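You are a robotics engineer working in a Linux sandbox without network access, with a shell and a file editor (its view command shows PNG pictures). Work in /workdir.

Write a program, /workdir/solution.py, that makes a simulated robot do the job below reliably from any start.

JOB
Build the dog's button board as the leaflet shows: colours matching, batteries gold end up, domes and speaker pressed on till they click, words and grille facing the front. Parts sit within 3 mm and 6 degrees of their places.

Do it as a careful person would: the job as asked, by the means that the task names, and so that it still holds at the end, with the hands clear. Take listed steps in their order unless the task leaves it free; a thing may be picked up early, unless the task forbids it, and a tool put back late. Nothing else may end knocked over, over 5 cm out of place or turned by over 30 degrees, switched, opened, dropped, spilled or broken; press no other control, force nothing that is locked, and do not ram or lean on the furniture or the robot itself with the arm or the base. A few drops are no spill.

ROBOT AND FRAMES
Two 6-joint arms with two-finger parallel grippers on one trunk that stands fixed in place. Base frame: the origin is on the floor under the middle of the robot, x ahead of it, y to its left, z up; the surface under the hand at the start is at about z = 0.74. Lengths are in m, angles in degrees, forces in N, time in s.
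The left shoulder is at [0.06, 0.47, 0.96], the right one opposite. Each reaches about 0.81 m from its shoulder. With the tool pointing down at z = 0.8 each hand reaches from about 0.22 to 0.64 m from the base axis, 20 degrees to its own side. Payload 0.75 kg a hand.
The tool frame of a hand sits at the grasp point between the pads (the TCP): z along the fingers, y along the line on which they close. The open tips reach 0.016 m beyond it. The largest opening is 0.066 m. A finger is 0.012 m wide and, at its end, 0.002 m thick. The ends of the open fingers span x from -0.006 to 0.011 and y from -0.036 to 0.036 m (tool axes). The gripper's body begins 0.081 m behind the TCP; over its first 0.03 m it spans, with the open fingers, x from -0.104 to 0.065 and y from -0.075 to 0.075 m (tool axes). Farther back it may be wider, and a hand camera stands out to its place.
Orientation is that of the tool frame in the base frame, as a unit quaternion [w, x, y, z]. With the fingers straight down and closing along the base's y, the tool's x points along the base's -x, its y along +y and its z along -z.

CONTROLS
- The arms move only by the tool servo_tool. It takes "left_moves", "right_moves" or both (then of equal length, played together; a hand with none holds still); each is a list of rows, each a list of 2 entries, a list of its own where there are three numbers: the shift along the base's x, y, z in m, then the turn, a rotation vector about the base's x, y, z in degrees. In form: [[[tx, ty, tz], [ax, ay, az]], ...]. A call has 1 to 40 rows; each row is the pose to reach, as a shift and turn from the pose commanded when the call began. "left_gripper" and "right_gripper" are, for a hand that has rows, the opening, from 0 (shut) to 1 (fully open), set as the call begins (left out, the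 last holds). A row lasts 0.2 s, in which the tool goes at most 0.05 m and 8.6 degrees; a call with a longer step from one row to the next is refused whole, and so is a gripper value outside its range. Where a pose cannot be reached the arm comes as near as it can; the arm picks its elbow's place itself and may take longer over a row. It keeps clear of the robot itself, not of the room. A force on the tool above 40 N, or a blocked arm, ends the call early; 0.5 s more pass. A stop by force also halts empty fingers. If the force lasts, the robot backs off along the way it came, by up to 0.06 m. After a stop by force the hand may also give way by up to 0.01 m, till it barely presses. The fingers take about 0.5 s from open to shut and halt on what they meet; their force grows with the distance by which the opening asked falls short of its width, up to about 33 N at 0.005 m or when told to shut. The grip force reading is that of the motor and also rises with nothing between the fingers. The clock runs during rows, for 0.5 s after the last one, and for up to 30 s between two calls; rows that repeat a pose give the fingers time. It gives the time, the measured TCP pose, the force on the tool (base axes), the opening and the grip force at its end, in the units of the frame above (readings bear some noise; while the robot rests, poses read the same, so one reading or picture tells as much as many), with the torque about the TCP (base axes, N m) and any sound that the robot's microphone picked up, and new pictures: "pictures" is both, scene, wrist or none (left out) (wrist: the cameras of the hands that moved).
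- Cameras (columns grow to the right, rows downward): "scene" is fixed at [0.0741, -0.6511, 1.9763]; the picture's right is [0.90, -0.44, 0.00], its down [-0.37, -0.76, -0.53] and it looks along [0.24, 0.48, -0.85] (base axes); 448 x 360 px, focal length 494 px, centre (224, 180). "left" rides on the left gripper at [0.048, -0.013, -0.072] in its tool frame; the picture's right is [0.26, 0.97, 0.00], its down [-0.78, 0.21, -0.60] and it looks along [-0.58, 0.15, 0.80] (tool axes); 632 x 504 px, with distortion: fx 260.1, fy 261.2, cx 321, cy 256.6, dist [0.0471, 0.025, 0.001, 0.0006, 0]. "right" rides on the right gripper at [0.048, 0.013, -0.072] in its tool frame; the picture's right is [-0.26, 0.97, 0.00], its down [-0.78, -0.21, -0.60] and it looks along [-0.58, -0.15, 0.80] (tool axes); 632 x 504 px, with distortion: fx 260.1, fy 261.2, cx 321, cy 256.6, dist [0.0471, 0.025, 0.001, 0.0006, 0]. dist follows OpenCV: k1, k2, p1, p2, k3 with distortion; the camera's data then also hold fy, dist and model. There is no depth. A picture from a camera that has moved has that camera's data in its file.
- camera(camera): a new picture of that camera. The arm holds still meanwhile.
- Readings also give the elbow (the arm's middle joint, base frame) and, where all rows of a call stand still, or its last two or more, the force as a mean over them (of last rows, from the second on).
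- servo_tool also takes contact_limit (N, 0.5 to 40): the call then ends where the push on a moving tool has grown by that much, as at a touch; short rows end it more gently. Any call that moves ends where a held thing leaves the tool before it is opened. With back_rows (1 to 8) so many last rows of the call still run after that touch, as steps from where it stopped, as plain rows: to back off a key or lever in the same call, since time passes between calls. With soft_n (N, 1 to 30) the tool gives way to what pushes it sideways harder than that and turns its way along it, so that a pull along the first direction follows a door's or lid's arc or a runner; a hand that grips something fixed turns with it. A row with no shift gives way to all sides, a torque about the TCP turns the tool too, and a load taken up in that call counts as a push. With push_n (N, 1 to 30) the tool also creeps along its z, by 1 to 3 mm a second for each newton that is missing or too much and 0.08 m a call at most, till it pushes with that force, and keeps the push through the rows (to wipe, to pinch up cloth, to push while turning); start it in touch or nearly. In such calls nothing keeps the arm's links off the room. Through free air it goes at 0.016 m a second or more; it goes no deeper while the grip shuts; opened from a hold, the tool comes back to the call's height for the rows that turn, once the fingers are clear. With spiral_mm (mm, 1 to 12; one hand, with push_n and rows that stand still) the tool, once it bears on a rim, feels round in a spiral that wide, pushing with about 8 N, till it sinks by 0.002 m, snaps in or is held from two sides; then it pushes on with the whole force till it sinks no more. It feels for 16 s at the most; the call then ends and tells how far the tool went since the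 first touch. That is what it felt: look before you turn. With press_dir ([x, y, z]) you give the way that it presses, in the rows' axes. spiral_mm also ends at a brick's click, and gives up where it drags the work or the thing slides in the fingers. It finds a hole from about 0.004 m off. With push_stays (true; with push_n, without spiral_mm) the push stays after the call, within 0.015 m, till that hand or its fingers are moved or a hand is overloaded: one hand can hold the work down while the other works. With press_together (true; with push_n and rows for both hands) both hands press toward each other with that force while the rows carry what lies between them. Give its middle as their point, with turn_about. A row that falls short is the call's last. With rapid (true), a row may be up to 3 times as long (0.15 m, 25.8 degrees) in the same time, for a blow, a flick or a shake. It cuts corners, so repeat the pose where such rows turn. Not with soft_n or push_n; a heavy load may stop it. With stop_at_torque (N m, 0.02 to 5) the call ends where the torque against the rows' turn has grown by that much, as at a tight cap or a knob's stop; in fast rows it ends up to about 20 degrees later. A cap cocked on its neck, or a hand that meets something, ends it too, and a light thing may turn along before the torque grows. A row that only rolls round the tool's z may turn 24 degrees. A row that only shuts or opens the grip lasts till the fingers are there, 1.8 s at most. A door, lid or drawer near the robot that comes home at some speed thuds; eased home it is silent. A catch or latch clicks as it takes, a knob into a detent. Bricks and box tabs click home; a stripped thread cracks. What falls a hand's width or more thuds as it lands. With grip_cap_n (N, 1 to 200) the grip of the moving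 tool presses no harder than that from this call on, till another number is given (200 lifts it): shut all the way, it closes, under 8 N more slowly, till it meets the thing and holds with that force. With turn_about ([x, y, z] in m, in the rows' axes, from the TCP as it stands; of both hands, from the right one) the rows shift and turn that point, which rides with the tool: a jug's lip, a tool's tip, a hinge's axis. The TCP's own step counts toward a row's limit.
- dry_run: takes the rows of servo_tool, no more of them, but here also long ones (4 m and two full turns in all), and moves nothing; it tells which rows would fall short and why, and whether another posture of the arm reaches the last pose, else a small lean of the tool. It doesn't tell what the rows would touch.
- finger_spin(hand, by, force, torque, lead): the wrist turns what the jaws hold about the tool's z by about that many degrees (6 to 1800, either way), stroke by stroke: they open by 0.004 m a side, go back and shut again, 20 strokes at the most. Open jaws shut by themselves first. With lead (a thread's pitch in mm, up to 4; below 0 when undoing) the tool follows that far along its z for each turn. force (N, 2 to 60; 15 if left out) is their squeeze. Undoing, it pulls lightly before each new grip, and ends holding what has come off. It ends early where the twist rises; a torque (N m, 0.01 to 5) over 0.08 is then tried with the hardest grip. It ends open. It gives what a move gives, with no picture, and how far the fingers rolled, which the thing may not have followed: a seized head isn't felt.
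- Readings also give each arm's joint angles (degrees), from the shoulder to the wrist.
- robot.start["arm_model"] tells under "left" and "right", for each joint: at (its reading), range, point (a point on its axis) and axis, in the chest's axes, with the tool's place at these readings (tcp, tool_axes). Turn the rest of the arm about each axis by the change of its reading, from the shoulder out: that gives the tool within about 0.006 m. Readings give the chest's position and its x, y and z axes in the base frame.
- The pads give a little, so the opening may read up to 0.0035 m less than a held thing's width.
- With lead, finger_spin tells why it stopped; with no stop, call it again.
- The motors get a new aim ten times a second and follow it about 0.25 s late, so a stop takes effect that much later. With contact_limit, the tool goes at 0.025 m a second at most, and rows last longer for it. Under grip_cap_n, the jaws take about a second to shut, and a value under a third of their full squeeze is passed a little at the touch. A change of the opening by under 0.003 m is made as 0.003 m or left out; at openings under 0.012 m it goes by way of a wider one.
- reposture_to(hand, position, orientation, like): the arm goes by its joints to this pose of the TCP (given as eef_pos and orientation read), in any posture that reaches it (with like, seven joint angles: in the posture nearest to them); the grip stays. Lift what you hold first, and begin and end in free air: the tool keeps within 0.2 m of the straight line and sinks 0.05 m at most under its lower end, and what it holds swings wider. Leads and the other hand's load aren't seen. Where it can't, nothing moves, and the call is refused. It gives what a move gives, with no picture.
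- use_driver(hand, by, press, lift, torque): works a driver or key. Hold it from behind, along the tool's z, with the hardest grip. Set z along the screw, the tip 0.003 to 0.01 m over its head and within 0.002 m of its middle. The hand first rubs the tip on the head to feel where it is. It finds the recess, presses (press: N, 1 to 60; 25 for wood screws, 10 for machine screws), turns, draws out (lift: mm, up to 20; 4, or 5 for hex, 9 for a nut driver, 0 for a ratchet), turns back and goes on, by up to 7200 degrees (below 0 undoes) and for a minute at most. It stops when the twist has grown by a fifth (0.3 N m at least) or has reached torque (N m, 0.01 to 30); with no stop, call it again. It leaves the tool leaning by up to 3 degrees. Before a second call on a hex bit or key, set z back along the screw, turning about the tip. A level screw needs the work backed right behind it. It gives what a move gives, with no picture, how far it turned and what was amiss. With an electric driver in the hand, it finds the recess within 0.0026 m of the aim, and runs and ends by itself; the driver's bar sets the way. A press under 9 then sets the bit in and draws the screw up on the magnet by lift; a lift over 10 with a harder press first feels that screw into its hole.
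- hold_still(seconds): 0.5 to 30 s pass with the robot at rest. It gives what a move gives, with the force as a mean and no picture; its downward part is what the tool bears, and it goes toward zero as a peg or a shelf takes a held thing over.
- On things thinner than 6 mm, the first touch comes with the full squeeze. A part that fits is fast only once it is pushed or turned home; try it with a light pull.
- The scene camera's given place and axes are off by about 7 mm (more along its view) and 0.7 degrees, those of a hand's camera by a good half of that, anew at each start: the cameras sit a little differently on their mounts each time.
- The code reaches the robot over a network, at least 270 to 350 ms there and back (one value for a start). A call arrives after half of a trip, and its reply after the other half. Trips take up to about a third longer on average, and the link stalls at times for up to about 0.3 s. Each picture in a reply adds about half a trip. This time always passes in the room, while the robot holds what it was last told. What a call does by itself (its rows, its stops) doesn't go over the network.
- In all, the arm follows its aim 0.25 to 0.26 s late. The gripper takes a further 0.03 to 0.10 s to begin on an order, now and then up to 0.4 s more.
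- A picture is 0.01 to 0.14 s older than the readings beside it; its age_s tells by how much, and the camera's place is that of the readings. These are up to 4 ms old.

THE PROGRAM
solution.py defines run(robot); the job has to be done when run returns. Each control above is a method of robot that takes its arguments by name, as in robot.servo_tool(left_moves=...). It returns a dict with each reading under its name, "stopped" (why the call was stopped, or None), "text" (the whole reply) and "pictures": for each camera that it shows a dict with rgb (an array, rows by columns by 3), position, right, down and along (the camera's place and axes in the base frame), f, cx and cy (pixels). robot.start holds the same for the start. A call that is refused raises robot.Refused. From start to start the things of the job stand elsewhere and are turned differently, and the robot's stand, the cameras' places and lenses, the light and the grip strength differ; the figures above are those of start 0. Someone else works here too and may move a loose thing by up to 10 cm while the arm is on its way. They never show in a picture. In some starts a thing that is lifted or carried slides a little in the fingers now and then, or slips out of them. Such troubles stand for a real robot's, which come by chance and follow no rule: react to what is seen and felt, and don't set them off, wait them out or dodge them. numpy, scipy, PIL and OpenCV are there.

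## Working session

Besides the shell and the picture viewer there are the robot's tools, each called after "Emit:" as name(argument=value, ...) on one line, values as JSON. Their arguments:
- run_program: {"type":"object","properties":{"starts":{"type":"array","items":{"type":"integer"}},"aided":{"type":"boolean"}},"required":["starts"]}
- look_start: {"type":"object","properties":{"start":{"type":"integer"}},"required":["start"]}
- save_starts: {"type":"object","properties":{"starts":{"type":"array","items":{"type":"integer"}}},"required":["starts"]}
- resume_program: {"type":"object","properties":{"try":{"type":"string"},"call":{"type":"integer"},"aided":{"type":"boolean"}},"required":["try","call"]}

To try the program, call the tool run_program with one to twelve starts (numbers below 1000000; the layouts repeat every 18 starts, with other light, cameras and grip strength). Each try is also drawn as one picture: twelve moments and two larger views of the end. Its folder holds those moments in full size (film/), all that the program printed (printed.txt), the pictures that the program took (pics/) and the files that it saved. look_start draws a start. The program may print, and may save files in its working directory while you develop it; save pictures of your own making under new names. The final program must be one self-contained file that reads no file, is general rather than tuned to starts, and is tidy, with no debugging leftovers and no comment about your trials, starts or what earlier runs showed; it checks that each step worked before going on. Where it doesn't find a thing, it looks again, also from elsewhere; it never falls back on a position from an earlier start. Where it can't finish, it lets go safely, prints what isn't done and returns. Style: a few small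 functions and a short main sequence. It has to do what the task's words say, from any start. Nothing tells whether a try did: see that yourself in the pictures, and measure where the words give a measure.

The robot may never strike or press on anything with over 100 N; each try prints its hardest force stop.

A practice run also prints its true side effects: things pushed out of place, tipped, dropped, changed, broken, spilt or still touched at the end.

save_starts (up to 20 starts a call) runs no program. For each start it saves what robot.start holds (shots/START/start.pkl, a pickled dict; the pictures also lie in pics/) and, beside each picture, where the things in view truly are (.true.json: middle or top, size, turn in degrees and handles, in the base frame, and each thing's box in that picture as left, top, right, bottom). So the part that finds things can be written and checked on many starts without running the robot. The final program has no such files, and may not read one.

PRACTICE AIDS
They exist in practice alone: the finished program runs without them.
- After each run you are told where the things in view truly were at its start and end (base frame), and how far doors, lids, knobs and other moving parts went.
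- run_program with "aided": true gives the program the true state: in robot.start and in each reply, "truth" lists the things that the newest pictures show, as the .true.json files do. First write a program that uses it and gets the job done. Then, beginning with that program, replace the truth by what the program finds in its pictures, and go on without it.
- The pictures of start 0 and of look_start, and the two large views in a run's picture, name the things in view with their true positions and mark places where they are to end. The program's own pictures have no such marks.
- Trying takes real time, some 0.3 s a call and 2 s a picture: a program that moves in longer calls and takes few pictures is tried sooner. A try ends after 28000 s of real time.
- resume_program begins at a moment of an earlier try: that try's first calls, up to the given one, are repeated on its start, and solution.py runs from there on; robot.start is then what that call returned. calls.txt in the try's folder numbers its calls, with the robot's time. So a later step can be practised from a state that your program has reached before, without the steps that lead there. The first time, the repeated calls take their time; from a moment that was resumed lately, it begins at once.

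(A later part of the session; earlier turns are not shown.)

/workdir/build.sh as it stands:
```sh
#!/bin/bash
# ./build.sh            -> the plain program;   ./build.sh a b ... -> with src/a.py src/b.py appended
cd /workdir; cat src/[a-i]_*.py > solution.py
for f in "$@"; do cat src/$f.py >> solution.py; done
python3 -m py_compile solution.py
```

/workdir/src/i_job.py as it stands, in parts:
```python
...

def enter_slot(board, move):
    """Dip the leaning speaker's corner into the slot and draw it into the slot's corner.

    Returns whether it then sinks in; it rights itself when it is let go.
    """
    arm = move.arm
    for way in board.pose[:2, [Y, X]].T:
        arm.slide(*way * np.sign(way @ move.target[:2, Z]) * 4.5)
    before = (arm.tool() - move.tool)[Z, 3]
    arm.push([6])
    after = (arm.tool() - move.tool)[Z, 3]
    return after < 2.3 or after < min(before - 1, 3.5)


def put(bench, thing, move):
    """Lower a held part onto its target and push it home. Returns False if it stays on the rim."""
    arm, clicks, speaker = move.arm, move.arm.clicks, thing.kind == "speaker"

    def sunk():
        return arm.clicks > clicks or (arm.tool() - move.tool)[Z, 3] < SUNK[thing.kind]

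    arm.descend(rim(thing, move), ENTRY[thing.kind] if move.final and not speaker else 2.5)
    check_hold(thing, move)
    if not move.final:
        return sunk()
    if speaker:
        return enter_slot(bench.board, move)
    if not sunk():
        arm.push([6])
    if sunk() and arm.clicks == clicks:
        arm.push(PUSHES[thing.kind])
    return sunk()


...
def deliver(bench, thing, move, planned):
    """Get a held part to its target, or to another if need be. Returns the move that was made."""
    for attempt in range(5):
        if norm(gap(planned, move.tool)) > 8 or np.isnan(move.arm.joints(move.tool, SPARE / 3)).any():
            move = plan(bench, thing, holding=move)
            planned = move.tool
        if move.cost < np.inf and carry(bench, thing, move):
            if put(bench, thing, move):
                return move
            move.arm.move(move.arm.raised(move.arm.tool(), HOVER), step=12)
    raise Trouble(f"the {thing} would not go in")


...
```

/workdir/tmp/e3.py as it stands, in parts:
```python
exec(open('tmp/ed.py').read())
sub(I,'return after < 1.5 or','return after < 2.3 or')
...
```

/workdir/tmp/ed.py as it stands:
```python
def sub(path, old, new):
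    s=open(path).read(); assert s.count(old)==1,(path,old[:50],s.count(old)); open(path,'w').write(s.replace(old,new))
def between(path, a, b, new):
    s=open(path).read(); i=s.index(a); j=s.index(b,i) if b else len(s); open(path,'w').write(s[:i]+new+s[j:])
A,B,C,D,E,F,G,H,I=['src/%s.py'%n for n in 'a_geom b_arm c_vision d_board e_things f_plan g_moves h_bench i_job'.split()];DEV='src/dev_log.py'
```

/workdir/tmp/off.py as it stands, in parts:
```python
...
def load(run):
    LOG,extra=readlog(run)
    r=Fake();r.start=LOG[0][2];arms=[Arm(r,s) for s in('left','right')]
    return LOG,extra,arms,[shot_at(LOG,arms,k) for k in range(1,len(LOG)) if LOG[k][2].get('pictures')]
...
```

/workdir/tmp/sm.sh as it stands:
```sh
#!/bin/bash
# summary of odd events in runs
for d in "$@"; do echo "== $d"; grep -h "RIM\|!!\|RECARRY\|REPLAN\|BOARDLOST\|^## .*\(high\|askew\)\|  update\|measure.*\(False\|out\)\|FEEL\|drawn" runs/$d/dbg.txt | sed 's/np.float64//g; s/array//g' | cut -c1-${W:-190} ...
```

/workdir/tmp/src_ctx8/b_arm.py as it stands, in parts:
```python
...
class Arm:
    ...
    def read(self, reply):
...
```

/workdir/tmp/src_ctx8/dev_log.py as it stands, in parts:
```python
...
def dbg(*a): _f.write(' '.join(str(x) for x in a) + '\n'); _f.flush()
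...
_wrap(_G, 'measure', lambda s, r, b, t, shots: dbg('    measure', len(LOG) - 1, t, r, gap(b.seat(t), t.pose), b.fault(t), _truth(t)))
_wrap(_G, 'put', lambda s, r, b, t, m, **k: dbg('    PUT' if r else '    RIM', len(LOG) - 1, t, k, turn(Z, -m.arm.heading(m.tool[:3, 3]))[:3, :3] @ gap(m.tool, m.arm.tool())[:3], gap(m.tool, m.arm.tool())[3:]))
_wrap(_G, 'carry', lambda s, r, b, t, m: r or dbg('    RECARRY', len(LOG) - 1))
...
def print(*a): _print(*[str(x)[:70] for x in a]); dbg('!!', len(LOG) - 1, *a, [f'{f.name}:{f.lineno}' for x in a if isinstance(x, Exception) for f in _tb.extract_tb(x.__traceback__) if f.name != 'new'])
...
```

View /workdir/runs/027_start9/film.png

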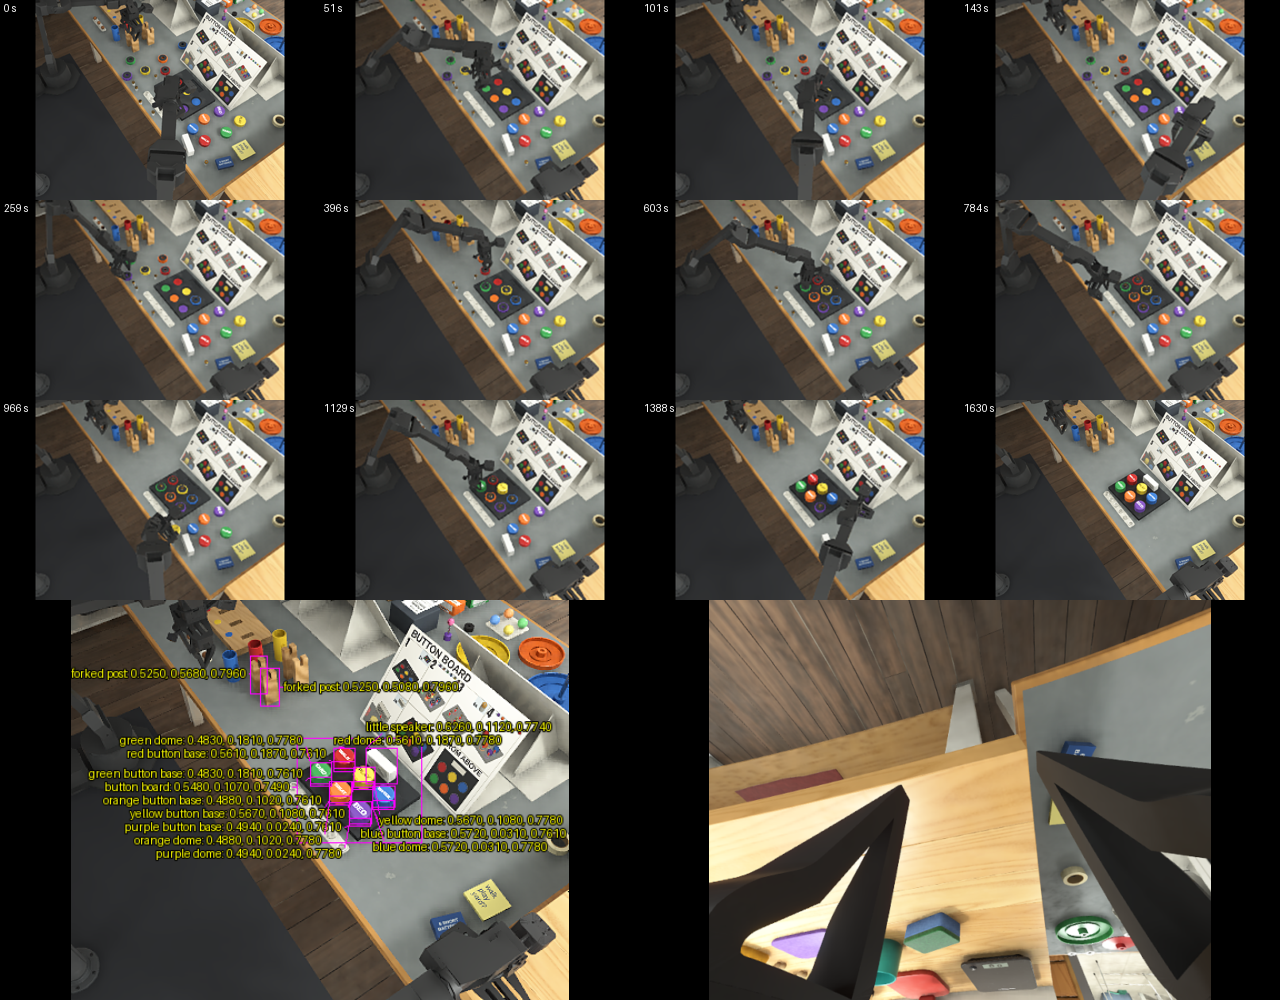

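```bash
cd /workdir; awk '/^## .*speaker/{p=1} p' runs/027_start11/dbg.txt | sed 's/descend \([0-9]*\) \(\w*\) J3 \([0-9.]*\).*\(\[[^]]*\]\) rot/descend \1 \2 J3 \3 \4 rot/' | cut -c1-170 | head -70; python3 - <<'E'
import pickle
LOG,_=pickle.load(open('/workdir/runs/027_start11/log.pkl','rb'))
print([k for k in range(755,850) if LOG[k][2].get('pictures')])
E
```

```text
## 758 white speaker out right (293,-256) az85 t20 J3 139 -> (535,-38) az91 t23 J3 50 FINAL 3.4 lean 9.0 cpu 101
    fit 760 white speaker [60.] [ 0.8 -2.4  0.   0.   0.   1. ]
    descend 768 True J3 139.0 [0.7 0.1 0.4] rot [ 0.2 -0.3  0.2] Fz 2.7 open 42.2
    fit 771 white speaker [92.] [-0.7  2.7 -0.3 -0.3  0.2 -0.4]
    fit 773 white speaker [100.] [ 0.1 -0.3 -0.3 -0.  -0.1 -0.1]
    fit 773 board [] [0. 0. 0. 0. 0. 0.]
    descend 780 True J3 51.0 [-0.2 -0.3 -1.7] rot [-0.2 -0.2  0.2] Fz 1.5 open 27.4
    slide 781 [ 0.  -4.5] [-1.5 -0.8 -2.1  0.8  0.8 -0. ] [ 0.9  3.1 -0.4]
    slide 782 [-4.5 -0. ] [-1.7 -2.8  0.8  0.4  1.8 -0.1] [-4.5 -1.6  0.2]
    push 783 [6] went [-0.3 -0.1 -0. ] [ 0.3 -0.2 -0.3] Fz [8.5, 1.9] F [22.1 -2.   8.5] 
    RIM 784 white speaker {} [-5.3 -1.   4. ] [ 1.2  2.2 -0.1]
    fit 787 white speaker [99.] [ 0.2 -0.1  0.1 -0.  -0.2 -0. ]
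    fit 787 board [] [0. 0. 0. 0. 0. 0.]
    descend 795 True J3 51.0 [ 0.4  0.5 -2.1] rot [ 0.6 -0.1  0.1] Fz 1.9 open 27.0
    slide 796 [ 0.  -4.5] [-0.9 -3.1 -1.2  0.1  1.1  0.1] [-1.   0.5  1.6]
    slide 797 [-4.5 -0. ] [-2.4 -2.3 -0.3  0.3  1.5  0.2] [-6.  -3.8  0.7]
    push 798 [6] went [-0.1 -0.  -0.2] [ 0.1 -0.  -0.2] Fz [10.5, 3.6] F [ 6.3  1.6 10.5] 
    RIM 799 white speaker {} [-5.7 -1.5  3.2] [1.1 2.4 0.1]
    fit 802 white speaker [98.] [ 0.4  0.3 -0.2  0.2 -0.2  0.1]
    fit 802 board [] [0. 0. 0. 0. 0. 0.]
    descend 810 True J3 51.0 [-1.1  0.9 -3.6] rot [ 0.1  0.2 -0.1] Fz 1.2 open 27.0
    slide 811 [ 0.  -4.5] [ 0.2 -4.  -0.1  0.3  1.   0.2] [-8.4 -6.   1.1]
    slide 812 [-4.5 -0. ] [-2.5 -1.2  0.2  0.4  1.6 -0.1] [-7.4 -4.3  0.8]
    push 813 [6] went [ 0.1 -0.1 -0.3] [ 0.  -0.1 -0.2] Fz [9.8, 4.4] F [ 4.1 -0.1  9.8] 
    RIM 814 white speaker {} [-6.2 -1.5  3.2] [ 0.8  2.6 -0.1]
    fit 817 white speaker [100.] [-0.2 -0.1  0.3 -0.1 -0.1 -0. ]
    fit 817 board [] [0. 0. 0. 0. 0. 0.]
    descend 825 True J3 51.0 [-0.3  0.  -2.2] rot [ 0.1 -0.3 -0.1] Fz 1.1 open 27.0
    slide 826 [ 0.  -4.5] [-1.3 -3.2 -0.9  0.2  1.3  0.3] [-9.9 -6.9  2.3]
    slide 827 [-4.5 -0. ] [-1.3 -1.8  0.1  0.5  1.4 -0. ] [-2.7 -2.2  3.3]
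    push 828 [6] went [-1.6  0.2 -1.4] [-0.4  0.1  0.1] Fz [11.5, 4.7] F [13.8 -0.2 11.5] 
    PUT 829 white speaker {} [-7.2 -1.8  2.7] [0.4 2.4 0.2]
    fit 836 board [85. 95.] [-3.8 -3.7  0.4  0.   0.  -1.4]
    fit 836 white speaker [100. 100.] [-0.5  0.2  0.6  0.2 -0.4 -0.4]
    measure 836 white speaker True [-0.5  0.2  0.6  0.2 -0.4 -0.4] high 
   => fitted False high
## 836 white speaker high right (533,-46) az89 t30 J3 51 -> (530,-46) az89 t27 J3 59 FINAL 3.7 lean 9.0 cpu 103
    descend 846 False J3 51.0 [1.6 0.2 4. ] rot [ 0.9 -0.2 -0.4] Fz 7.5 open 0.0
      heard 849 snap
    push 849 [8, 14, 20, 25, 30, 34] went [-3.2 -0.7 -1.2] [-0.3 -0.2  0.2] Fz [13.2, 18.3, 19.1, 6.2] F [ 6.   1.6 19.1] 
    fit 855 board [94. 95.] [ 0.2  0.1  0.4  0.   0.  -0.1]
    fit 855 white speaker [ 85. 100.] [ 0.   0.1 -0.7 -0.  -0.5  0.1]
    measure 855 white speaker True [ 0.   0.1 -0.7 -0.  -0.5  0.1] None 
   => fitted True None
  review 855 speaker
    fit 861 board [97. 94.] [-0.2  0.   0.2  0.   0.   0.1]
    fit 861 white speaker [98. 98.] [ 0.4  0.4 -1.7  0.5 -0.1  0.1]
    measure 861 white speaker True [ 0.4  0.4 -1.7  0.5 -0.1  0.1] None 
  review 861 dome
    fit 867 board [98. 94.] [ 0.1 -0.2  0.4  0.   0.  -0. ]
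    fit 867 red dome [100.  96.] [-0.1 -0.1  0.5 -0.2 -0.6 -0. ]
    word True -2.5
    measure 867 red dome True [-0.1 -0.1  0.5 -0.2 -0.6 -2.5] None true [481.  68. 778.] [-93.0] board [461.  -9. 749.] [-91.0]
    fit 867 board [98. 95.] [-0.1  0.1  0.6  0.   0.  -0. ]
    fit 867 green dome [ 97. 100.] [-0.3 -0.7  1.1 -1.3  0.5  0. ]
    word True 0.0
    measure 867 green dome True [-0.3 -0.7  1.1 -1.3  0.5  0. ] None 
    fit 867 board [98. 96.] [ 0.1 -0.1  0.5  0.   0.   0. ]
    fit 867 blue dome [100.  97.] [-0.2 -0.2  0.  -1.5 -0.1  0. ]
    word True -1.5
    measure 867 blue dome True [-0.2 -0.2  0.  -1.5 -0.1 -1.5] None true [478. -88. 778.] [-92.0] board [461.  -9. 749.] [-91.0]
    fit 867 board [99. 96.] [ 0.  -0.   0.4  0.   0.  -0. ]
    fit 867 yellow dome [100.  97.] [-1.1  0.3  2.   1.4 -1.5  0. ]
    word True 0.0
    measure 867 yellow dome True [-1.1  0.3  2.   1.4 -1.5  0. ] None true [479. -10. 778.] [-92.0] board [461.  -9. 749.] [-91.0]
    fit 867 board [97. 96.] [-0.  -0.   0.3  0.   0.   0. ]
    fit 867 orange dome [100.  97.] [-0.3  0.1  1.5 -0.3  0.2  0. ]
    word True 1.0
    measure 867 orange dome True [-0.3  0.1  1.5 -0.3  0.2  1. ] None 
    fit 867 board [98. 95.] [ 0.   0.   0.4  0.   0.  -0. ]
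[756, 758, 760, 771, 773, 787, 802, 817, 834, 836]
```

```bash
cd /workdir; cat > tmp/e4.py <<'E'
exec(open('tmp/ed.py').read())
sub(I,'def enter_slot(board, move):','def enter_slot(board, move, slack):')
sub(I,'return after < 2.3 or after < min(before - 1, 3.5)','return after < 2.3 + slack or after < min(before - 1, 3.5)')
sub(I,'def put(bench, thing, move):','def put(bench, thing, move, attempt=0):')
sub(I,'return enter_slot(bench.board, move)','return enter_slot(bench.board, move, 2.2 * bool(attempt))')
sub(I,'if put(bench, thing, move):','if put(bench, thing, move, attempt):')
sub(DEV,"lambda s, r, b, t, m, **k: dbg('    PUT' if r else '    RIM', len(LOG) - 1, t, k,","lambda s, r, b, t, m, *k: dbg('    PUT' if r else '    RIM', len(LOG) - 1, t, k,")
E
python3 tmp/e4.py; ./build.sh dev_log; df -h /workdir | tail -1; du -sh runs
```

```text
/dev/vda        252G  9.6G   72G  12% /
5.5G	runs
```

Emit:
run_program(starts=[18,19,20,21,22,23,25,28,30,31,33,34], aided=true)

```text
start 18: the program ran to its end; ended at 1578 s after 896 calls; force stops 0; side effects: none; picture: runs/028_start18/film.png
truly, at the start (base frame, m): button board middle [0.52, -0.01, 0.749], turned -90.0 degrees; red button base middle [0.528, 0.161, 0.75], turned -83.0 degrees; short battery middle [0.423, 0.262, 0.753], turned 5.0 degrees; yellow button base middle [0.413, 0.176, 0.75], turned -7.0 degrees; short battery middle [0.322, 0.044, 0.753], turned -101.0 degrees; blue button base middle [0.66, 0.317, 0.75], turned -119.0 degrees; short battery middle [0.464, 0.242, 0.753], turned -163.0 degrees; green button base middle [0.535, 0.254, 0.75], turned -150.0 degrees; short battery middle [0.342, 0.262, 0.753], turned -103.0 degrees; orange button base middle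 [0.384, 0.379, 0.75], turned 113.0 degrees; short battery middle [0.469, 0.169, 0.753], turned -21.0 degrees; purple button base middle [0.561, 0.341, 0.75], turned -2.0 degrees; short battery middle [0.365, -0.192, 0.753], turned 132.0 degrees; red dome middle [0.428, -0.309, 0.751], turned -78.0 degrees; yellow dome middle [0.632, -0.312, 0.751], turned -115.0 degrees; blue dome middle [0.428, -0.189, 0.751], turned -79.0 degrees
truly, at the end (base frame, m): button board middle [0.505, -0.026, 0.749], turned -93.0 degrees; red button base middle [0.526, 0.05, 0.761], turned -76.0 degrees; yellow button base middle [0.522, -0.027, 0.761], turned 3.0 degrees; blue button base middle [0.519, -0.105, 0.761], turned 137.0 degrees; green button base middle [0.447, 0.055, 0.761], turned -173.0 degrees; orange button base middle [0.444, -0.024, 0.761], turned 2.0 degrees; purple button base middle [0.441, -0.101, 0.761], turned -112.0 degrees; red dome middle [0.526, 0.05, 0.778], turned -94.0 degrees; yellow dome middle [0.522, -0.027, 0.778], turned -92.0 degrees; blue dome middle [0.519, -0.105, 0.778], turned -93.0 degrees; green dome middle [0.447, 0.055, 0.778], turned -94.0 degrees; orange dome middle [0.444, -0.024, 0.778], turned -93.0 degrees; purple dome middle [0.441, -0.101, 0.778], turned -93.0 degrees; little speaker middle [0.583, -0.03, 0.774], turned -93.0 degrees; battery box middle [0.44, -0.415, 0.75], turned -20.0 degrees; notepad middle [0.555, -0.415, 0.744], turned -97.0 degrees
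fitted [6, 6, 6, 1] calls 897

start 19: the program ran to its end; ended at 1621 s after 944 calls; force stops 0; side effects: none; picture: runs/028_start19/film.png
truly, at the start (base frame, m): button board middle [0.499, 0.133, 0.749], turned -90.0 degrees; red button base middle [0.59, 0.305, 0.75], turned -83.0 degrees; short battery middle [0.343, 0.296, 0.753], turned 146.0 degrees; yellow button base middle [0.462, 0.328, 0.75], turned 111.0 degrees; short battery middle [0.308, 0.132, 0.753], turned 49.0 degrees; blue button base middle [0.588, 0.39, 0.75], turned 15.0 degrees; short battery middle [0.35, 0.351, 0.753], turned 110.0 degrees; green button base middle [0.489, 0.445, 0.75], turned 135.0 degrees; short battery middle [0.31, -0.016, 0.753], turned 26.0 degrees; orange button base middle [0.579, 0.48, 0.75], turned -161.0 degrees; short battery middle [0.329, -0.166, 0.753], turned 156.0 degrees; purple button base middle [0.379, 0.443, 0.75], turned -1.0 degrees; short battery middle [0.323, 0.093, 0.753], turned 145.0 degrees; red dome middle [0.431, -0.131, 0.751], turned -79.0 degrees; yellow dome middle [0.605, -0.167, 0.751], turned -88.0 degrees; blue dome middle [0.428, -0.047, 0.751], turned -88.0 degrees
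truly, at the end (base frame, m): button board middle [0.498, 0.132, 0.749], turned -90.0 degrees; red button base middle [0.517, 0.21, 0.761], turned -73.0 degrees; yellow button base middle [0.517, 0.133, 0.761], turned 91.0 degrees; blue button base middle [0.516, 0.055, 0.761], turned -14.0 degrees; green button base middle [0.438, 0.21, 0.761], turned 94.0 degrees; orange button base middle [0.438, 0.133, 0.761], turned -164.0 degrees; purple button base middle [0.438, 0.054, 0.761], turned -38.0 degrees; red dome middle [0.517, 0.21, 0.778], turned -90.0 degrees; yellow dome middle [0.517, 0.133, 0.778], turned -91.0 degrees; blue dome middle [0.516, 0.055, 0.778], turned -91.0 degrees; green dome middle [0.438, 0.21, 0.778], turned -89.0 degrees; orange dome middle [0.438, 0.133, 0.778], turned -90.0 degrees; purple dome middle [0.438, 0.054, 0.778], turned -90.0 degrees; little speaker middle [0.576, 0.132, 0.774], turned -90.0 degrees; forked post middle [0.475, 0.557, 0.796], turned -92.0 degrees; forked post middle [0.475, 0.617, 0.796], turned -84.0 degrees
fitted [6, 6, 6, 1] calls 945

start 20: the program ran to its end; ended at 2383 s after 1619 calls; force stops 0; side effects: none; picture: runs/028_start20/film.png
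truly, at the start (base frame, m): button board middle [0.501, 0.083, 0.749], turned -91.0 degrees; red button base middle [0.591, 0.268, 0.75], turned -88.0 degrees; short battery middle [0.317, 0.314, 0.753], turned 93.0 degrees; yellow button base middle [0.407, 0.283, 0.75], turned 134.0 degrees; short battery middle [0.559, 0.428, 0.753], turned 106.0 degrees; blue button base middle [0.768, 0.365, 0.75], turned 60.0 degrees; short battery middle [0.313, 0.145, 0.753], turned 177.0 degrees; green button base middle [0.493, 0.263, 0.75], turned -83.0 degrees; short battery middle [0.303, 0.078, 0.753], turned -134.0 degrees; orange button base middle [0.595, 0.355, 0.75], turned 132.0 degrees; short battery middle [0.377, -0.199, 0.753], turned 3.0 degrees; purple button base middle [0.398, 0.402, 0.75], turned -166.0 degrees; short battery middle [0.319, -0.239, 0.753], turned -137.0 degrees; red dome middle [0.436, -0.183, 0.751], turned -70.0 degrees; yellow dome middle [0.621, -0.2, 0.751], turned -104.0 degrees; blue dome middle [0.428, -0.097, 0.751], turned -80.0 degrees
truly, at the end (base frame, m): button board middle [0.498, 0.08, 0.749], turned -90.0 degrees; red button base middle [0.516, 0.159, 0.761], turned -107.0 degrees; blue button base middle [0.516, 0.003, 0.761], turned 27.0 degrees; purple button base middle [0.438, 0.003, 0.761], turned 158.0 degrees; red dome middle [0.474, -0.146, 0.751], turned -41.0 degrees; yellow dome middle [0.516, 0.08, 0.778], turned -90.0 degrees; blue dome middle [0.428, -0.096, 0.751], turned -80.0 degrees; green dome middle [0.439, 0.158, 0.778], turned -92.0 degrees; orange dome middle [0.438, 0.08, 0.778], turned -91.0 degrees; purple dome middle [0.598, -0.097, 0.751], turned -115.0 degrees; little speaker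 middle [0.343, -0.111, 0.754], turned -62.0 degrees; forked post middle [0.475, 0.507, 0.796], turned -92.0 degrees; forked post middle [0.475, 0.567, 0.796], turned -84.0 degrees; battery box middle [0.44, -0.315, 0.75], turned -20.0 degrees; forked post middle [0.58, 0.508, 0.796], turned -95.0 degrees; forked post middle [0.58, 0.568, 0.796], turned -87.0 degrees
the purple base is not where it was
the fingers missed the red dome
the fingers missed the red dome
Stopped, as not every dome could be fitted. Not fitted: {'base': 0, 'battery': 0, 'dome': 3, 'speaker': 1}
fitted [6, 6, 3, 0] calls 1620

start 21: the program ran to its end; ended at 1654 s after 910 calls; force stops 0; side effects: none; picture: runs/028_start21/film.png
truly, at the start (base frame, m): button board middle [0.405, 0.094, 0.749], turned -89.0 degrees; red button base middle [0.241, 0.332, 0.75], turned -115.0 degrees; short battery middle [0.418, 0.335, 0.753], turned 8.0 degrees; yellow button base middle [0.394, 0.271, 0.75], turned -89.0 degrees; short battery middle [0.258, 0.268, 0.753], turned 64.0 degrees; blue button base middle [0.637, 0.383, 0.75], turned 69.0 degrees; short battery middle [0.216, -0.046, 0.753], turned -36.0 degrees; green button base middle [0.493, 0.437, 0.75], turned 111.0 degrees; short battery middle [0.357, -0.217, 0.753], turned -92.0 degrees; orange button base middle [0.276, 0.485, 0.75], turned -162.0 degrees; short battery middle [0.206, -0.162, 0.753], turned 171.0 degrees; purple button base middle [0.327, 0.378, 0.75], turned -113.0 degrees; short battery middle [0.312, -0.066, 0.753], turned -100.0 degrees; red dome middle [0.297, -0.216, 0.751], turned -80.0 degrees; yellow dome middle [0.551, -0.203, 0.751], turned -96.0 degrees; blue dome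 middle [0.328, -0.129, 0.751], turned -75.0 degrees
truly, at the end (base frame, m): button board middle [0.404, 0.093, 0.749], turned -89.0 degrees; red button base middle [0.421, 0.171, 0.761], turned -156.0 degrees; yellow button base middle [0.422, 0.094, 0.761], turned -120.0 degrees; blue button base middle [0.423, 0.015, 0.761], turned 59.0 degrees; green button base middle [0.343, 0.171, 0.761], turned 92.0 degrees; orange button base middle [0.344, 0.092, 0.761], turned 177.0 degrees; purple button base middle [0.345, 0.014, 0.761], turned -152.0 degrees; red dome middle [0.421, 0.171, 0.778], turned -90.0 degrees; yellow dome middle [0.422, 0.094, 0.778], turned -88.0 degrees; blue dome middle [0.423, 0.015, 0.778], turned -90.0 degrees; green dome middle [0.343, 0.171, 0.778], turned -90.0 degrees; orange dome middle [0.344, 0.092, 0.778], turned -90.0 degrees; purple dome middle [0.345, 0.014, 0.778], turned -89.0 degrees; little speaker middle [0.482, 0.094, 0.774], turned -89.0 degrees; forked post middle [0.375, 0.507, 0.796], turned -92.0 degrees; forked post middle [0.375, 0.567, 0.796], turned -84.0 degrees
the yellow base is not where it was
the gold battery is not where it was
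the gold battery is not where it was
fitted [6, 6, 6, 1] calls 911

start 22: the program ran to its end; ended at 1699 s after 963 calls; force stops 0; side effects: none; picture: runs/028_start22/film.png
truly, at the start (base frame, m): button board middle [0.57, 0.09, 0.749], turned -90.0 degrees; red button base middle [0.649, 0.306, 0.75], turned -81.0 degrees; short battery middle [0.359, 0.004, 0.753], turned -69.0 degrees; yellow button base middle [0.457, 0.412, 0.75], turned -82.0 degrees; short battery middle [0.622, 0.391, 0.753], turned 49.0 degrees; blue button base middle [0.54, 0.294, 0.75], turned -134.0 degrees; short battery middle [0.47, 0.251, 0.753], turned -18.0 degrees; green button base middle [0.454, 0.332, 0.75], turned 12.0 degrees; short battery middle [0.359, -0.177, 0.753], turned 64.0 degrees; orange button base middle [0.554, 0.424, 0.75], turned 42.0 degrees; short battery middle [0.361, -0.085, 0.753], turned 78.0 degrees; purple button base middle [0.736, 0.412, 0.75], turned -12.0 degrees; short battery middle [0.384, 0.253, 0.753], turned -90.0 degrees; red dome middle [0.45, -0.22, 0.751], turned -51.0 degrees; yellow dome middle [0.662, -0.219, 0.751], turned -109.0 degrees; blue dome middle [0.484, -0.083, 0.751], turned -91.0 degrees
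truly, at the end (base frame, m): button board middle [0.554, 0.105, 0.749], turned -87.0 degrees; red button base middle [0.568, 0.184, 0.761], turned -87.0 degrees; yellow button base middle [0.572, 0.107, 0.761], turned -144.0 degrees; blue button base middle [0.576, 0.029, 0.761], turned -122.0 degrees; green button base middle [0.489, 0.18, 0.761], turned -29.0 degrees; orange button base middle [0.494, 0.101, 0.761], turned -55.0 degrees; purple button base middle [0.497, 0.023, 0.761], turned -53.0 degrees; red dome middle [0.568, 0.184, 0.778], turned -86.0 degrees; yellow dome middle [0.572, 0.107, 0.778], turned -87.0 degrees; blue dome middle [0.576, 0.029, 0.778], turned -88.0 degrees; green dome middle [0.489, 0.18, 0.778], turned -87.0 degrees; orange dome middle [0.494, 0.101, 0.778], turned -87.0 degrees; purple dome middle [0.497, 0.023, 0.778], turned -86.0 degrees; little speaker middle [0.632, 0.109, 0.774], turned -87.0 degrees; forked post middle [0.525, 0.508, 0.796], turned -92.0 degrees; forked post middle [0.525, 0.568, 0.796], turned -84.0 degrees
the green base is not where it was
the orange dome is not where it was
fitted [6, 6, 6, 1] calls 964

start 23: the program ran to its end; ended at 1588 s after 886 calls; force stops 1, the hardest at 52 N; side effects: none; picture: runs/028_start23/film.png
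truly, at the start (base frame, m): button board middle [0.42, 0.14, 0.749], turned -90.0 degrees; red button base middle [0.48, 0.488, 0.75], turned -165.0 degrees; short battery middle [0.419, 0.507, 0.753], turned -150.0 degrees; yellow button base middle [0.32, 0.435, 0.75], turned -89.0 degrees; short battery middle [0.391, 0.334, 0.753], turned 161.0 degrees; blue button base middle [0.638, 0.467, 0.75], turned -46.0 degrees; short battery middle [0.32, 0.298, 0.753], turned 33.0 degrees; green button base middle [0.5, 0.387, 0.75], turned 89.0 degrees; short battery middle [0.232, -0.213, 0.753], turned 116.0 degrees; orange button base middle [0.407, 0.401, 0.75], turned -68.0 degrees; short battery middle [0.339, 0.365, 0.753], turned -90.0 degrees; purple button base middle [0.237, 0.426, 0.75], turned 179.0 degrees; short battery middle [0.285, 0.25, 0.753], turned -63.0 degrees; red dome middle [0.336, -0.133, 0.751], turned -70.0 degrees; yellow dome middle [0.508, -0.164, 0.751], turned -138.0 degrees; blue dome middle [0.305, -0.048, 0.751], turned -87.0 degrees
truly, at the end (base frame, m): button board middle [0.42, 0.14, 0.749], turned -90.0 degrees; red button base middle [0.437, 0.219, 0.761], turned -125.0 degrees; yellow button base middle [0.437, 0.14, 0.761], turned -130.0 degrees; blue button base middle [0.438, 0.062, 0.761], turned -96.0 degrees; green button base middle [0.359, 0.219, 0.761], turned 62.0 degrees; orange button base middle [0.359, 0.141, 0.761], turned -107.0 degrees; purple button base middle [0.359, 0.061, 0.761], turned 130.0 degrees; red dome middle [0.437, 0.219, 0.778], turned -90.0 degrees; yellow dome middle [0.437, 0.14, 0.778], turned -90.0 degrees; blue dome middle [0.438, 0.062, 0.778], turned -90.0 degrees; green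 dome middle [0.359, 0.219, 0.778], turned -88.0 degrees; orange dome middle [0.359, 0.141, 0.778], turned -89.0 degrees; purple dome middle [0.359, 0.061, 0.778], turned -89.0 degrees; little speaker middle [0.498, 0.14, 0.774], turned -90.0 degrees; forked post middle [0.375, 0.557, 0.796], turned -92.0 degrees; forked post middle [0.375, 0.617, 0.796], turned -84.0 degrees
stopped in row 9 (right hand): the force on the tool passed its limit 
fitted [6, 6, 6, 1] calls 887

start 25: the program did not end by itself; ended at 635 s after 372 calls; force stops 0; side effects: none; picture: runs/028_start25/film.png
truly, at the start (base frame, m): button board middle [0.52, 0.14, 0.749], turned -90.0 degrees; red button base middle [0.565, 0.33, 0.75], turned -47.0 degrees; short battery middle [0.347, 0.183, 0.757], turned -24.0 degrees; yellow button base middle [0.546, 0.431, 0.75], turned -88.0 degrees; short battery middle [0.391, 0.084, 0.753], turned -166.0 degrees; blue button base middle [0.703, 0.424, 0.75], turned -151.0 degrees; short battery middle [0.372, 0.322, 0.753], turned 6.0 degrees; green button base middle [0.357, 0.38, 0.75], turned -111.0 degrees; short battery middle [0.393, 0.153, 0.748], turned 87.0 degrees; orange button base middle [0.385, 0.48, 0.75], turned -173.0 degrees; short battery middle [0.321, 0.09, 0.753], turned 179.0 degrees; purple button base middle [0.456, 0.324, 0.75], turned -33.0 degrees; short battery middle [0.306, 0.014, 0.753], turned 6.0 degrees; red dome middle [0.424, -0.134, 0.751], turned -63.0 degrees; yellow dome middle [0.616, -0.143, 0.751], turned -133.0 degrees; blue dome middle [0.415, -0.053, 0.751], turned -89.0 degrees
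truly, at the end (base frame, m): button board middle [0.52, 0.14, 0.749], turned -90.0 degrees; red button base middle [0.538, 0.218, 0.761], turned -66.0 degrees; short battery middle [0.347, 0.183, 0.758], turned -24.0 degrees; yellow button base middle [0.538, 0.14, 0.761], turned -127.0 degrees; short battery middle [0.391, 0.084, 0.753], turned -166.0 degrees; blue button base middle [0.537, 0.062, 0.761], turned -161.0 degrees; short battery middle [0.372, 0.322, 0.753], turned 6.0 degrees; green button base middle [0.459, 0.219, 0.761], turned -122.0 degrees; short battery middle [0.39, 0.003, 0.748], turned 120.0 degrees; orange button base middle [0.459, 0.14, 0.761], turned 148.0 degrees; short battery middle [0.321, 0.09, 0.753], turned 179.0 degrees; purple button base middle [0.459, 0.063, 0.761], turned -52.0 degrees; short battery middle [0.306, 0.014, 0.753], turned 6.0 degrees; red dome middle [0.424, -0.134, 0.751], turned -63.0 degrees; blue dome middle [0.415, -0.053, 0.751], turned -89.0 degrees; green dome middle [0.513, -0.134, 0.751], turned -52.0 degrees

start 28: the program ran to its end; ended at 1496 s after 923 calls; force stops 0; side effects: none; picture: runs/028_start28/film.png
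truly, at the start (base frame, m): button board middle [0.521, 0.031, 0.749], turned -91.0 degrees; red button base middle [0.592, 0.211, 0.75], turned -81.0 degrees; short battery middle [0.479, 0.273, 0.753], turned 4.0 degrees; yellow button base middle [0.407, 0.253, 0.75], turned -19.0 degrees; short battery middle [0.324, 0.294, 0.753], turned 8.0 degrees; blue button base middle [0.642, 0.307, 0.75], turned -80.0 degrees; short battery middle [0.529, 0.291, 0.753], turned -11.0 degrees; green button base middle [0.624, 0.391, 0.75], turned 41.0 degrees; short battery middle [0.401, 0.193, 0.753], turned -152.0 degrees; orange button base middle [0.504, 0.384, 0.75], turned -60.0 degrees; short battery middle [0.394, -0.015, 0.748], turned -90.0 degrees; purple button base middle [0.363, 0.357, 0.75], turned -155.0 degrees; short battery middle [0.323, 0.134, 0.753], turned 137.0 degrees; red dome middle [0.439, -0.265, 0.751], turned -92.0 degrees; yellow dome middle [0.673, -0.259, 0.751], turned -121.0 degrees; blue dome middle [0.421, -0.16, 0.751], turned -90.0 degrees
truly, at the end (base frame, m): button board middle [0.507, 0.044, 0.749], turned -89.0 degrees; red button base middle [0.524, 0.123, 0.761], turned -82.0 degrees; yellow button base middle [0.525, 0.044, 0.761], turned -29.0 degrees; blue button base middle [0.526, -0.034, 0.761], turned -101.0 degrees; green button base middle [0.446, 0.121, 0.761], turned -71.0 degrees; orange button base middle [0.447, 0.042, 0.761], turned 111.0 degrees; purple button base middle [0.449, -0.036, 0.761], turned 138.0 degrees; red dome middle [0.524, 0.123, 0.778], turned -89.0 degrees; yellow dome middle [0.525, 0.044, 0.778], turned -89.0 degrees; blue dome middle [0.526, -0.034, 0.778], turned -90.0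 degrees; green dome middle [0.446, 0.121, 0.778], turned -88.0 degrees; orange dome middle [0.447, 0.042, 0.778], turned -89.0 degrees; purple dome middle [0.449, -0.036, 0.778], turned -89.0 degrees; little speaker middle [0.585, 0.045, 0.774], turned -89.0 degrees; forked post middle [0.475, 0.458, 0.796], turned -92.0 degrees; forked post middle [0.475, 0.518, 0.796], turned -84.0 degrees
fitted [6, 6, 6, 1] calls 924

start 30: the program ran to its end; ended at 1744 s after 971 calls; force stops 0; side effects: none; picture: runs/028_start30/film.png
truly, at the start (base frame, m): button board middle [0.52, 0.14, 0.749], turned -90.0 degrees; red button base middle [0.542, 0.5, 0.75], turned 96.0 degrees; short battery middle [0.508, 0.353, 0.753], turned -68.0 degrees; yellow button base middle [0.44, 0.312, 0.75], turned -85.0 degrees; short battery middle [0.406, 0.455, 0.753], turned -20.0 degrees; blue button base middle [0.695, 0.412, 0.75], turned 125.0 degrees; short battery middle [0.39, 0.063, 0.753], turned -85.0 degrees; green button base middle [0.579, 0.34, 0.75], turned -82.0 degrees; short battery middle [0.384, 0.314, 0.753], turned 180.0 degrees; orange button base middle [0.395, 0.526, 0.75], turned 87.0 degrees; short battery middle [0.305, 0.008, 0.753], turned 140.0 degrees; purple button base middle [0.528, 0.415, 0.75], turned 1.0 degrees; short battery middle [0.326, 0.096, 0.748], turned -89.0 degrees; red dome middle [0.431, -0.152, 0.751], turned -81.0 degrees; yellow dome middle [0.61, -0.141, 0.751], turned -137.0 degrees; blue dome middle [0.435, -0.066, 0.751], turned -92.0 degrees
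truly, at the end (base frame, m): button board middle [0.519, 0.14, 0.749], turned -90.0 degrees; red button base middle [0.537, 0.219, 0.761], turned 46.0 degrees; yellow button base middle [0.537, 0.14, 0.761], turned -87.0 degrees; blue button base middle [0.537, 0.063, 0.761], turned 117.0 degrees; green button base middle [0.459, 0.219, 0.761], turned -102.0 degrees; orange button base middle [0.459, 0.14, 0.761], turned 59.0 degrees; purple button base middle [0.459, 0.061, 0.761], turned -38.0 degrees; red dome middle [0.537, 0.219, 0.778], turned -90.0 degrees; yellow dome middle [0.537, 0.14, 0.778], turned -90.0 degrees; blue dome middle [0.537, 0.063, 0.778], turned -89.0 degrees; green dome middle [0.459, 0.219, 0.778], turned -89.0 degrees; orange dome middle [0.459, 0.14, 0.778], turned -90.0 degrees; purple dome middle [0.459, 0.061, 0.778], turned -88.0 degrees; little speaker middle [0.597, 0.14, 0.774], turned -90.0 degrees; forked post middle [0.475, 0.557, 0.796], turned -92.0 degrees; forked post middle [0.475, 0.617, 0.796], turned -84.0 degrees
the fingers missed the red base
the orange base slipped out
fitted [6, 6, 6, 1] calls 972

start 31: the program ran to its end; ended at 1686 s after 973 calls; force stops 0; side effects: none; picture: runs/028_start31/film.png
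truly, at the start (base frame, m): button board middle [0.52, 0.04, 0.749], turned -90.0 degrees; red button base middle [0.587, 0.274, 0.75], turned -116.0 degrees; short battery middle [0.358, 0.291, 0.753], turned -2.0 degrees; yellow button base middle [0.646, 0.386, 0.75], turned 1.0 degrees; short battery middle [0.39, -0.091, 0.753], turned 159.0 degrees; blue button base middle [0.729, 0.306, 0.75], turned -165.0 degrees; short battery middle [0.424, 0.256, 0.753], turned -78.0 degrees; green button base middle [0.484, 0.327, 0.75], turned 84.0 degrees; short battery middle [0.3, 0.116, 0.753], turned 128.0 degrees; orange button base middle [0.572, 0.377, 0.75], turned 7.0 degrees; short battery middle [0.319, 0.007, 0.753], turned 98.0 degrees; purple button base middle [0.389, 0.379, 0.75], turned 21.0 degrees; short battery middle [0.381, 0.071, 0.757], turned 91.0 degrees; red dome middle [0.417, -0.277, 0.751], turned -56.0 degrees; yellow dome middle [0.653, -0.259, 0.751], turned -111.0 degrees; blue dome middle [0.43, -0.159, 0.751], turned -79.0 degrees
truly, at the end (base frame, m): button board middle [0.509, 0.05, 0.749], turned -88.0 degrees; red button base middle [0.525, 0.129, 0.761], turned -135.0 degrees; yellow button base middle [0.526, 0.05, 0.761], turned -100.0 degrees; blue button base middle [0.529, -0.028, 0.761], turned 176.0 degrees; green button base middle [0.447, 0.127, 0.761], turned 63.0 degrees; orange button base middle [0.448, 0.048, 0.761], turned -101.0 degrees; purple button base middle [0.451, -0.031, 0.761], turned -38.0 degrees; red dome middle [0.525, 0.129, 0.778], turned -88.0 degrees; yellow dome middle [0.526, 0.05, 0.778], turned -89.0 degrees; blue dome middle [0.529, -0.028, 0.778], turned -88.0 degrees; green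 dome middle [0.447, 0.127, 0.778], turned -87.0 degrees; orange dome middle [0.448, 0.048, 0.778], turned -89.0 degrees; purple dome middle [0.451, -0.031, 0.778], turned -87.0 degrees; little speaker middle [0.587, 0.052, 0.774], turned -88.0 degrees; forked post middle [0.475, 0.457, 0.796], turned -92.0 degrees; forked post middle [0.475, 0.517, 0.796], turned -84.0 degrees
the white speaker is not where it was put
fitted [6, 6, 6, 1] calls 974

start 33: the program ran to its end; ended at 5816 s after 2342 calls; force stops 0; side effects: none; picture: runs/028_start33/film.png
truly, at the start (base frame, m): button board middle [0.468, 0.102, 0.749], turned -93.0 degrees; red button base middle [0.583, 0.388, 0.75], turned -73.0 degrees; short battery middle [0.421, 0.414, 0.753], turned 62.0 degrees; yellow button base middle [0.387, 0.28, 0.75], turned -105.0 degrees; short battery middle [0.47, 0.465, 0.753], turned 67.0 degrees; blue button base middle [0.485, 0.399, 0.75], turned 36.0 degrees; short battery middle [0.314, 0.352, 0.753], turned -99.0 degrees; green button base middle [0.501, 0.292, 0.75], turned -73.0 degrees; short battery middle [0.261, 0.008, 0.753], turned 102.0 degrees; orange button base middle [0.314, 0.455, 0.75], turned 63.0 degrees; short battery middle [0.31, -0.019, 0.757], turned 123.0 degrees; purple button base middle [0.386, 0.363, 0.75], turned -90.0 degrees; short battery middle [0.27, 0.093, 0.753], turned -140.0 degrees; red dome middle [0.358, -0.211, 0.751], turned -90.0 degrees; yellow dome middle [0.604, -0.197, 0.751], turned -136.0 degrees; blue dome middle [0.384, -0.112, 0.751], turned -85.0 degrees
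truly, at the end (base frame, m): button board middle [0.467, 0.101, 0.749], turned -93.0 degrees; red button base middle [0.489, 0.178, 0.761], turned -96.0 degrees; yellow button base middle [0.484, 0.099, 0.761], turned -105.0 degrees; short battery middle [0.411, 0.183, 0.768], turned 100.0 degrees; blue button base middle [0.481, 0.022, 0.761], turned -10.0 degrees; green button base middle [0.411, 0.183, 0.761], turned -99.0 degrees; orange button base middle [0.407, 0.104, 0.761], turned 20.0 degrees; purple button base middle [0.402, 0.026, 0.761], turned -122.0 degrees; red dome middle [0.489, 0.178, 0.778], turned -93.0 degrees; yellow dome middle [0.484, 0.099, 0.778], turned -93.0 degrees; blue dome middle [0.481, 0.022, 0.778], turned -96.0 degrees; green dome middle [0.289, -0.038, 0.756], turned -131.0 degrees; orange dome middle [0.407, 0.104, 0.778], turned -94.0 degrees; purple dome middle [0.402, 0.026, 0.778], turned -93.0 degrees; little speaker middle [0.311, -0.117, 0.763], turned -90.0 degrees; forked post middle [0.425, 0.507, 0.796], turned -92.0 degrees
the green dome is not where it was put
the green dome is not where it was
the green dome is not where it was
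the green dome is not where it was
the green dome is not where it was
the green dome is not where it was
the green dome is not where it was
the green dome is not where it was
the green dome is not where it was
the green dome is not where it was
the green dome has moved
the green dome is not where it was
the green dome is not where it was
the green dome has moved
the green dome is not where it was
the green dome is not where it was
the green dome is not where it was
the green dome is not where it was
the green dome is not where it was
the green dome is not where it was
the green dome is not where it was
the green dome is not where it was
the green dome is not where it was
the green dome has moved
the green dome is not where it was
the green dome is not where it was
the green dome is not where it was
the green dome is not where it was
Stopped, as not every dome could be fitted. Not fitted: {'base': 0, 'battery': 0, 'dome': 1, 'speaker': 1}
fitted [6, 6, 5, 0] calls 2343

start 34: the program ran to its end; ended at 1676 s after 967 calls; force stops 3, the hardest at 40 N; side effects: none; picture: runs/028_start34/film.png
truly, at the start (base frame, m): button board middle [0.52, 0.047, 0.749], turned -92.0 degrees; red button base middle [0.598, 0.227, 0.75], turned -90.0 degrees; short battery middle [0.39, 0.259, 0.753], turned -21.0 degrees; yellow button base middle [0.463, 0.306, 0.75], turned 21.0 degrees; short battery middle [0.356, 0.322, 0.753], turned -174.0 degrees; blue button base middle [0.607, 0.336, 0.75], turned -34.0 degrees; short battery middle [0.327, 0.114, 0.753], turned 142.0 degrees; green button base middle [0.513, 0.227, 0.75], turned -90.0 degrees; short battery middle [0.335, -0.105, 0.753], turned -45.0 degrees; orange button base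 middle [0.403, 0.422, 0.75], turned -68.0 degrees; short battery middle [0.41, 0.201, 0.753], turned -9.0 degrees; purple button base middle [0.758, 0.353, 0.75], turned 80.0 degrees; short battery middle [0.364, -0.291, 0.753], turned 33.0 degrees; red dome middle [0.432, -0.246, 0.751], turned -68.0 degrees; yellow dome middle [0.611, -0.258, 0.751], turned -113.0 degrees; blue dome middle [0.427, -0.134, 0.751], turned -102.0 degrees
truly, at the end (base frame, m): button board middle [0.513, 0.053, 0.749], turned -92.0 degrees; red button base middle [0.533, 0.131, 0.761], turned -101.0 degrees; yellow button base middle [0.53, 0.051, 0.761], turned 0.0 degrees; blue button base middle [0.528, -0.027, 0.761], turned -95.0 degrees; green button base middle [0.455, 0.132, 0.761], turned -103.0 degrees; orange button base middle [0.452, 0.054, 0.761], turned -120.0 degrees; purple button base middle [0.45, -0.024, 0.761], turned 39.0 degrees; red dome middle [0.533, 0.131, 0.778], turned -91.0 degrees; yellow dome middle [0.53, 0.051, 0.778], turned -92.0 degrees; blue dome middle [0.528, -0.027, 0.778], turned -92.0 degrees; green dome middle [0.455, 0.132, 0.778], turned -91.0 degrees; orange dome middle [0.452, 0.054, 0.778], turned -93.0 degrees; purple dome middle [0.45, -0.024, 0.778], turned -91.0 degrees; little speaker middle [0.609, 0.049, 0.772], turned -93.0 degrees; forked post middle [0.475, 0.457, 0.796], turned -92.0 degrees; forked post middle [0.475, 0.517, 0.796], turned -84.0 degrees
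the gold battery is not where it was
The white speaker was pressed hard, but no click was heard.
fitted [6, 6, 6, 1] calls 968
```

```bash
cd /workdir; ls -la runs/028_start25 | head -20; cat runs/028_start25/printed.txt | tail; tail -12 runs/028_start25/dbg.txt | cut -c1-220; tail -3 runs/028_start25/calls.txt | cut -c1-200; free -m
```

```text
total 1624
drwxr-xr-x  4 agent agent    4096 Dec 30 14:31 .
drwxr-xr-x 73 agent agent    4096 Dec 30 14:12 ..
-rw-r--r--  1 agent agent    8730 Jan  1  1970 calls.txt
-rw-r--r--  1 agent agent   11343 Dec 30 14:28 dbg.txt
drwxr-xr-x  2 agent agent    4096 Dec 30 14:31 film
-rw-r--r--  1 agent agent 1532387 Jan  1  1970 film.png
drwxr-xr-x  2 agent agent    4096 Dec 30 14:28 pics
-rw-r--r--  1 agent agent       0 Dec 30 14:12 printed.txt
-rw-r--r--  1 agent agent   84973 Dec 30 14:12 solution.py
    PUT 338 gold battery (0,) [ 0.8 -0.1 -1.5] [ 0.2 -0.3  0.2]
    fit 343 gold battery [78.] [-0.7  0.2  0.   0.   0.  -0.6]
   => fitted False out
## 343 gold battery out right (392,2) az29 t5 J3 56 -> (392,2) az30 t5 J3 56 stage 8.9 lean 90.0 cpu 106
    fit 345 gold battery [78.] [ 0.3 -0.1  0.  -0.   0.   0.1]
    descend 353 True J3 57.0 [-2.2  0.7 22.2] [-0.5  0.4 19.3] [ 0.  -0.  15.3] [ 0.1 -0.1 11.4] [-0.1  0.   7.1] [-0.3 -0.1  3. ] [-0.1 -0.   0.2] rot [ 0.  -0.2  0.1] Fz 2.0 open 30.0
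    fit 356 gold battery [98.] [ 1.4  0.4 -1.  -0.8  1.4  0.1]
    fit 358 gold battery [94.] [-0.2  0.   0.3 -0.1  0.3 -0.1]
    descend 367 True J3 60.0 [-1.6  0.6 21.6] [-0.9  0.5 17.8] [ 0.  -0.4 14.3] [-0.3 -0.4 10.3] [-0.1 -0.5  6.2] [ 0.3 -0.1  2.1] [ 0.4 -0.3 -0.7] [ 0.7 -0.3 -0.9] [ 0.9 -0.3 -1.5] rot [ 0.1 -0.2  0.2] Fz 13.3 open 14.3
    PUT 367 gold battery (0,) [ 0.9 -0.3 -1.5] [ 0.1 -0.2  0.2]
    fit 372 gold battery [76.] [-0.4  0.3  0.  -0.   0.  -0.2]
   => fitted False out
370 631.7 s servo_tool
371 632.9 s servo_tool
372 634.6 s servo_tool
               total        used        free      shared  buff/cache   available
Mem:            3984         286        3777          13          89        3697
Swap:              0           0           0
```

```bash
cd /workdir; cat > tmp/d.sh <<'E'
#!/bin/bash
# d.sh run from to : the debug lines between two calls
awk -v a=$2 -v b=$3 '{for(i=1;i<=3;i++) if($i ~ /^[0-9]+$/){k=$i;break}} k>=a && k<=b' runs/$1/dbg.txt | sed 's/descend \([0-9]*\) \(\w*\) J3 \([0-9.]*\).*\(\[[^]]*\]\) rot/descend \1 \2 J3 \3 \4 rot/; s/np.float64//g; s/array//g; s/  */ /g' | cut -c1-${W:-170}
E
chmod +x tmp/d.sh; W=150 tmp/sm.sh 028_start20 | head -30
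```

```text
== 028_start20
  update 74 34 [6, 6, 6, 1] [('white speaker', ([ 338., -109.,  754.]), (0.0))] cpu 84
    RIM 103 blue base (0,) [ 0.6 -0.4  4.2] [-0.7 -0.9  0. ]
!! 128 the purple base is not where it was ['fit_all:1595', 'advance:1546', 'transfer:1474', 'pick:1336']
  update 139 4 [6, 6, 6, 1] [('white speaker', ([ 338., -109.,  754.]), (0.0))] cpu 92
## drawn 557 [492.3  85.7 739.9] [0. 0. 0. 0. 0. 0.]
!! 776 the fingers missed the red dome ['fit_all:1595', 'advance:1546', 'transfer:1474', 'pick:1345']
  update 788 4 [6, 6, 6, 1] [('white speaker', ([ 338.5, -110.3,  754. ]), (0.0))] cpu 132
!! 834 the fingers missed the red dome ['fit_all:1595', 'advance:1546', 'transfer:1474', 'pick:1345']
  update 846 4 [6, 6, 6, 1] [('white speaker', ([ 338.5, -110.3,  754. ]), (0.0))] cpu 137
!! 1618 Stopped, as not every dome could be fitted. Not fitted: {'base': 0, 'battery': 0, 'dome': 3, 'speaker': 1} []
```

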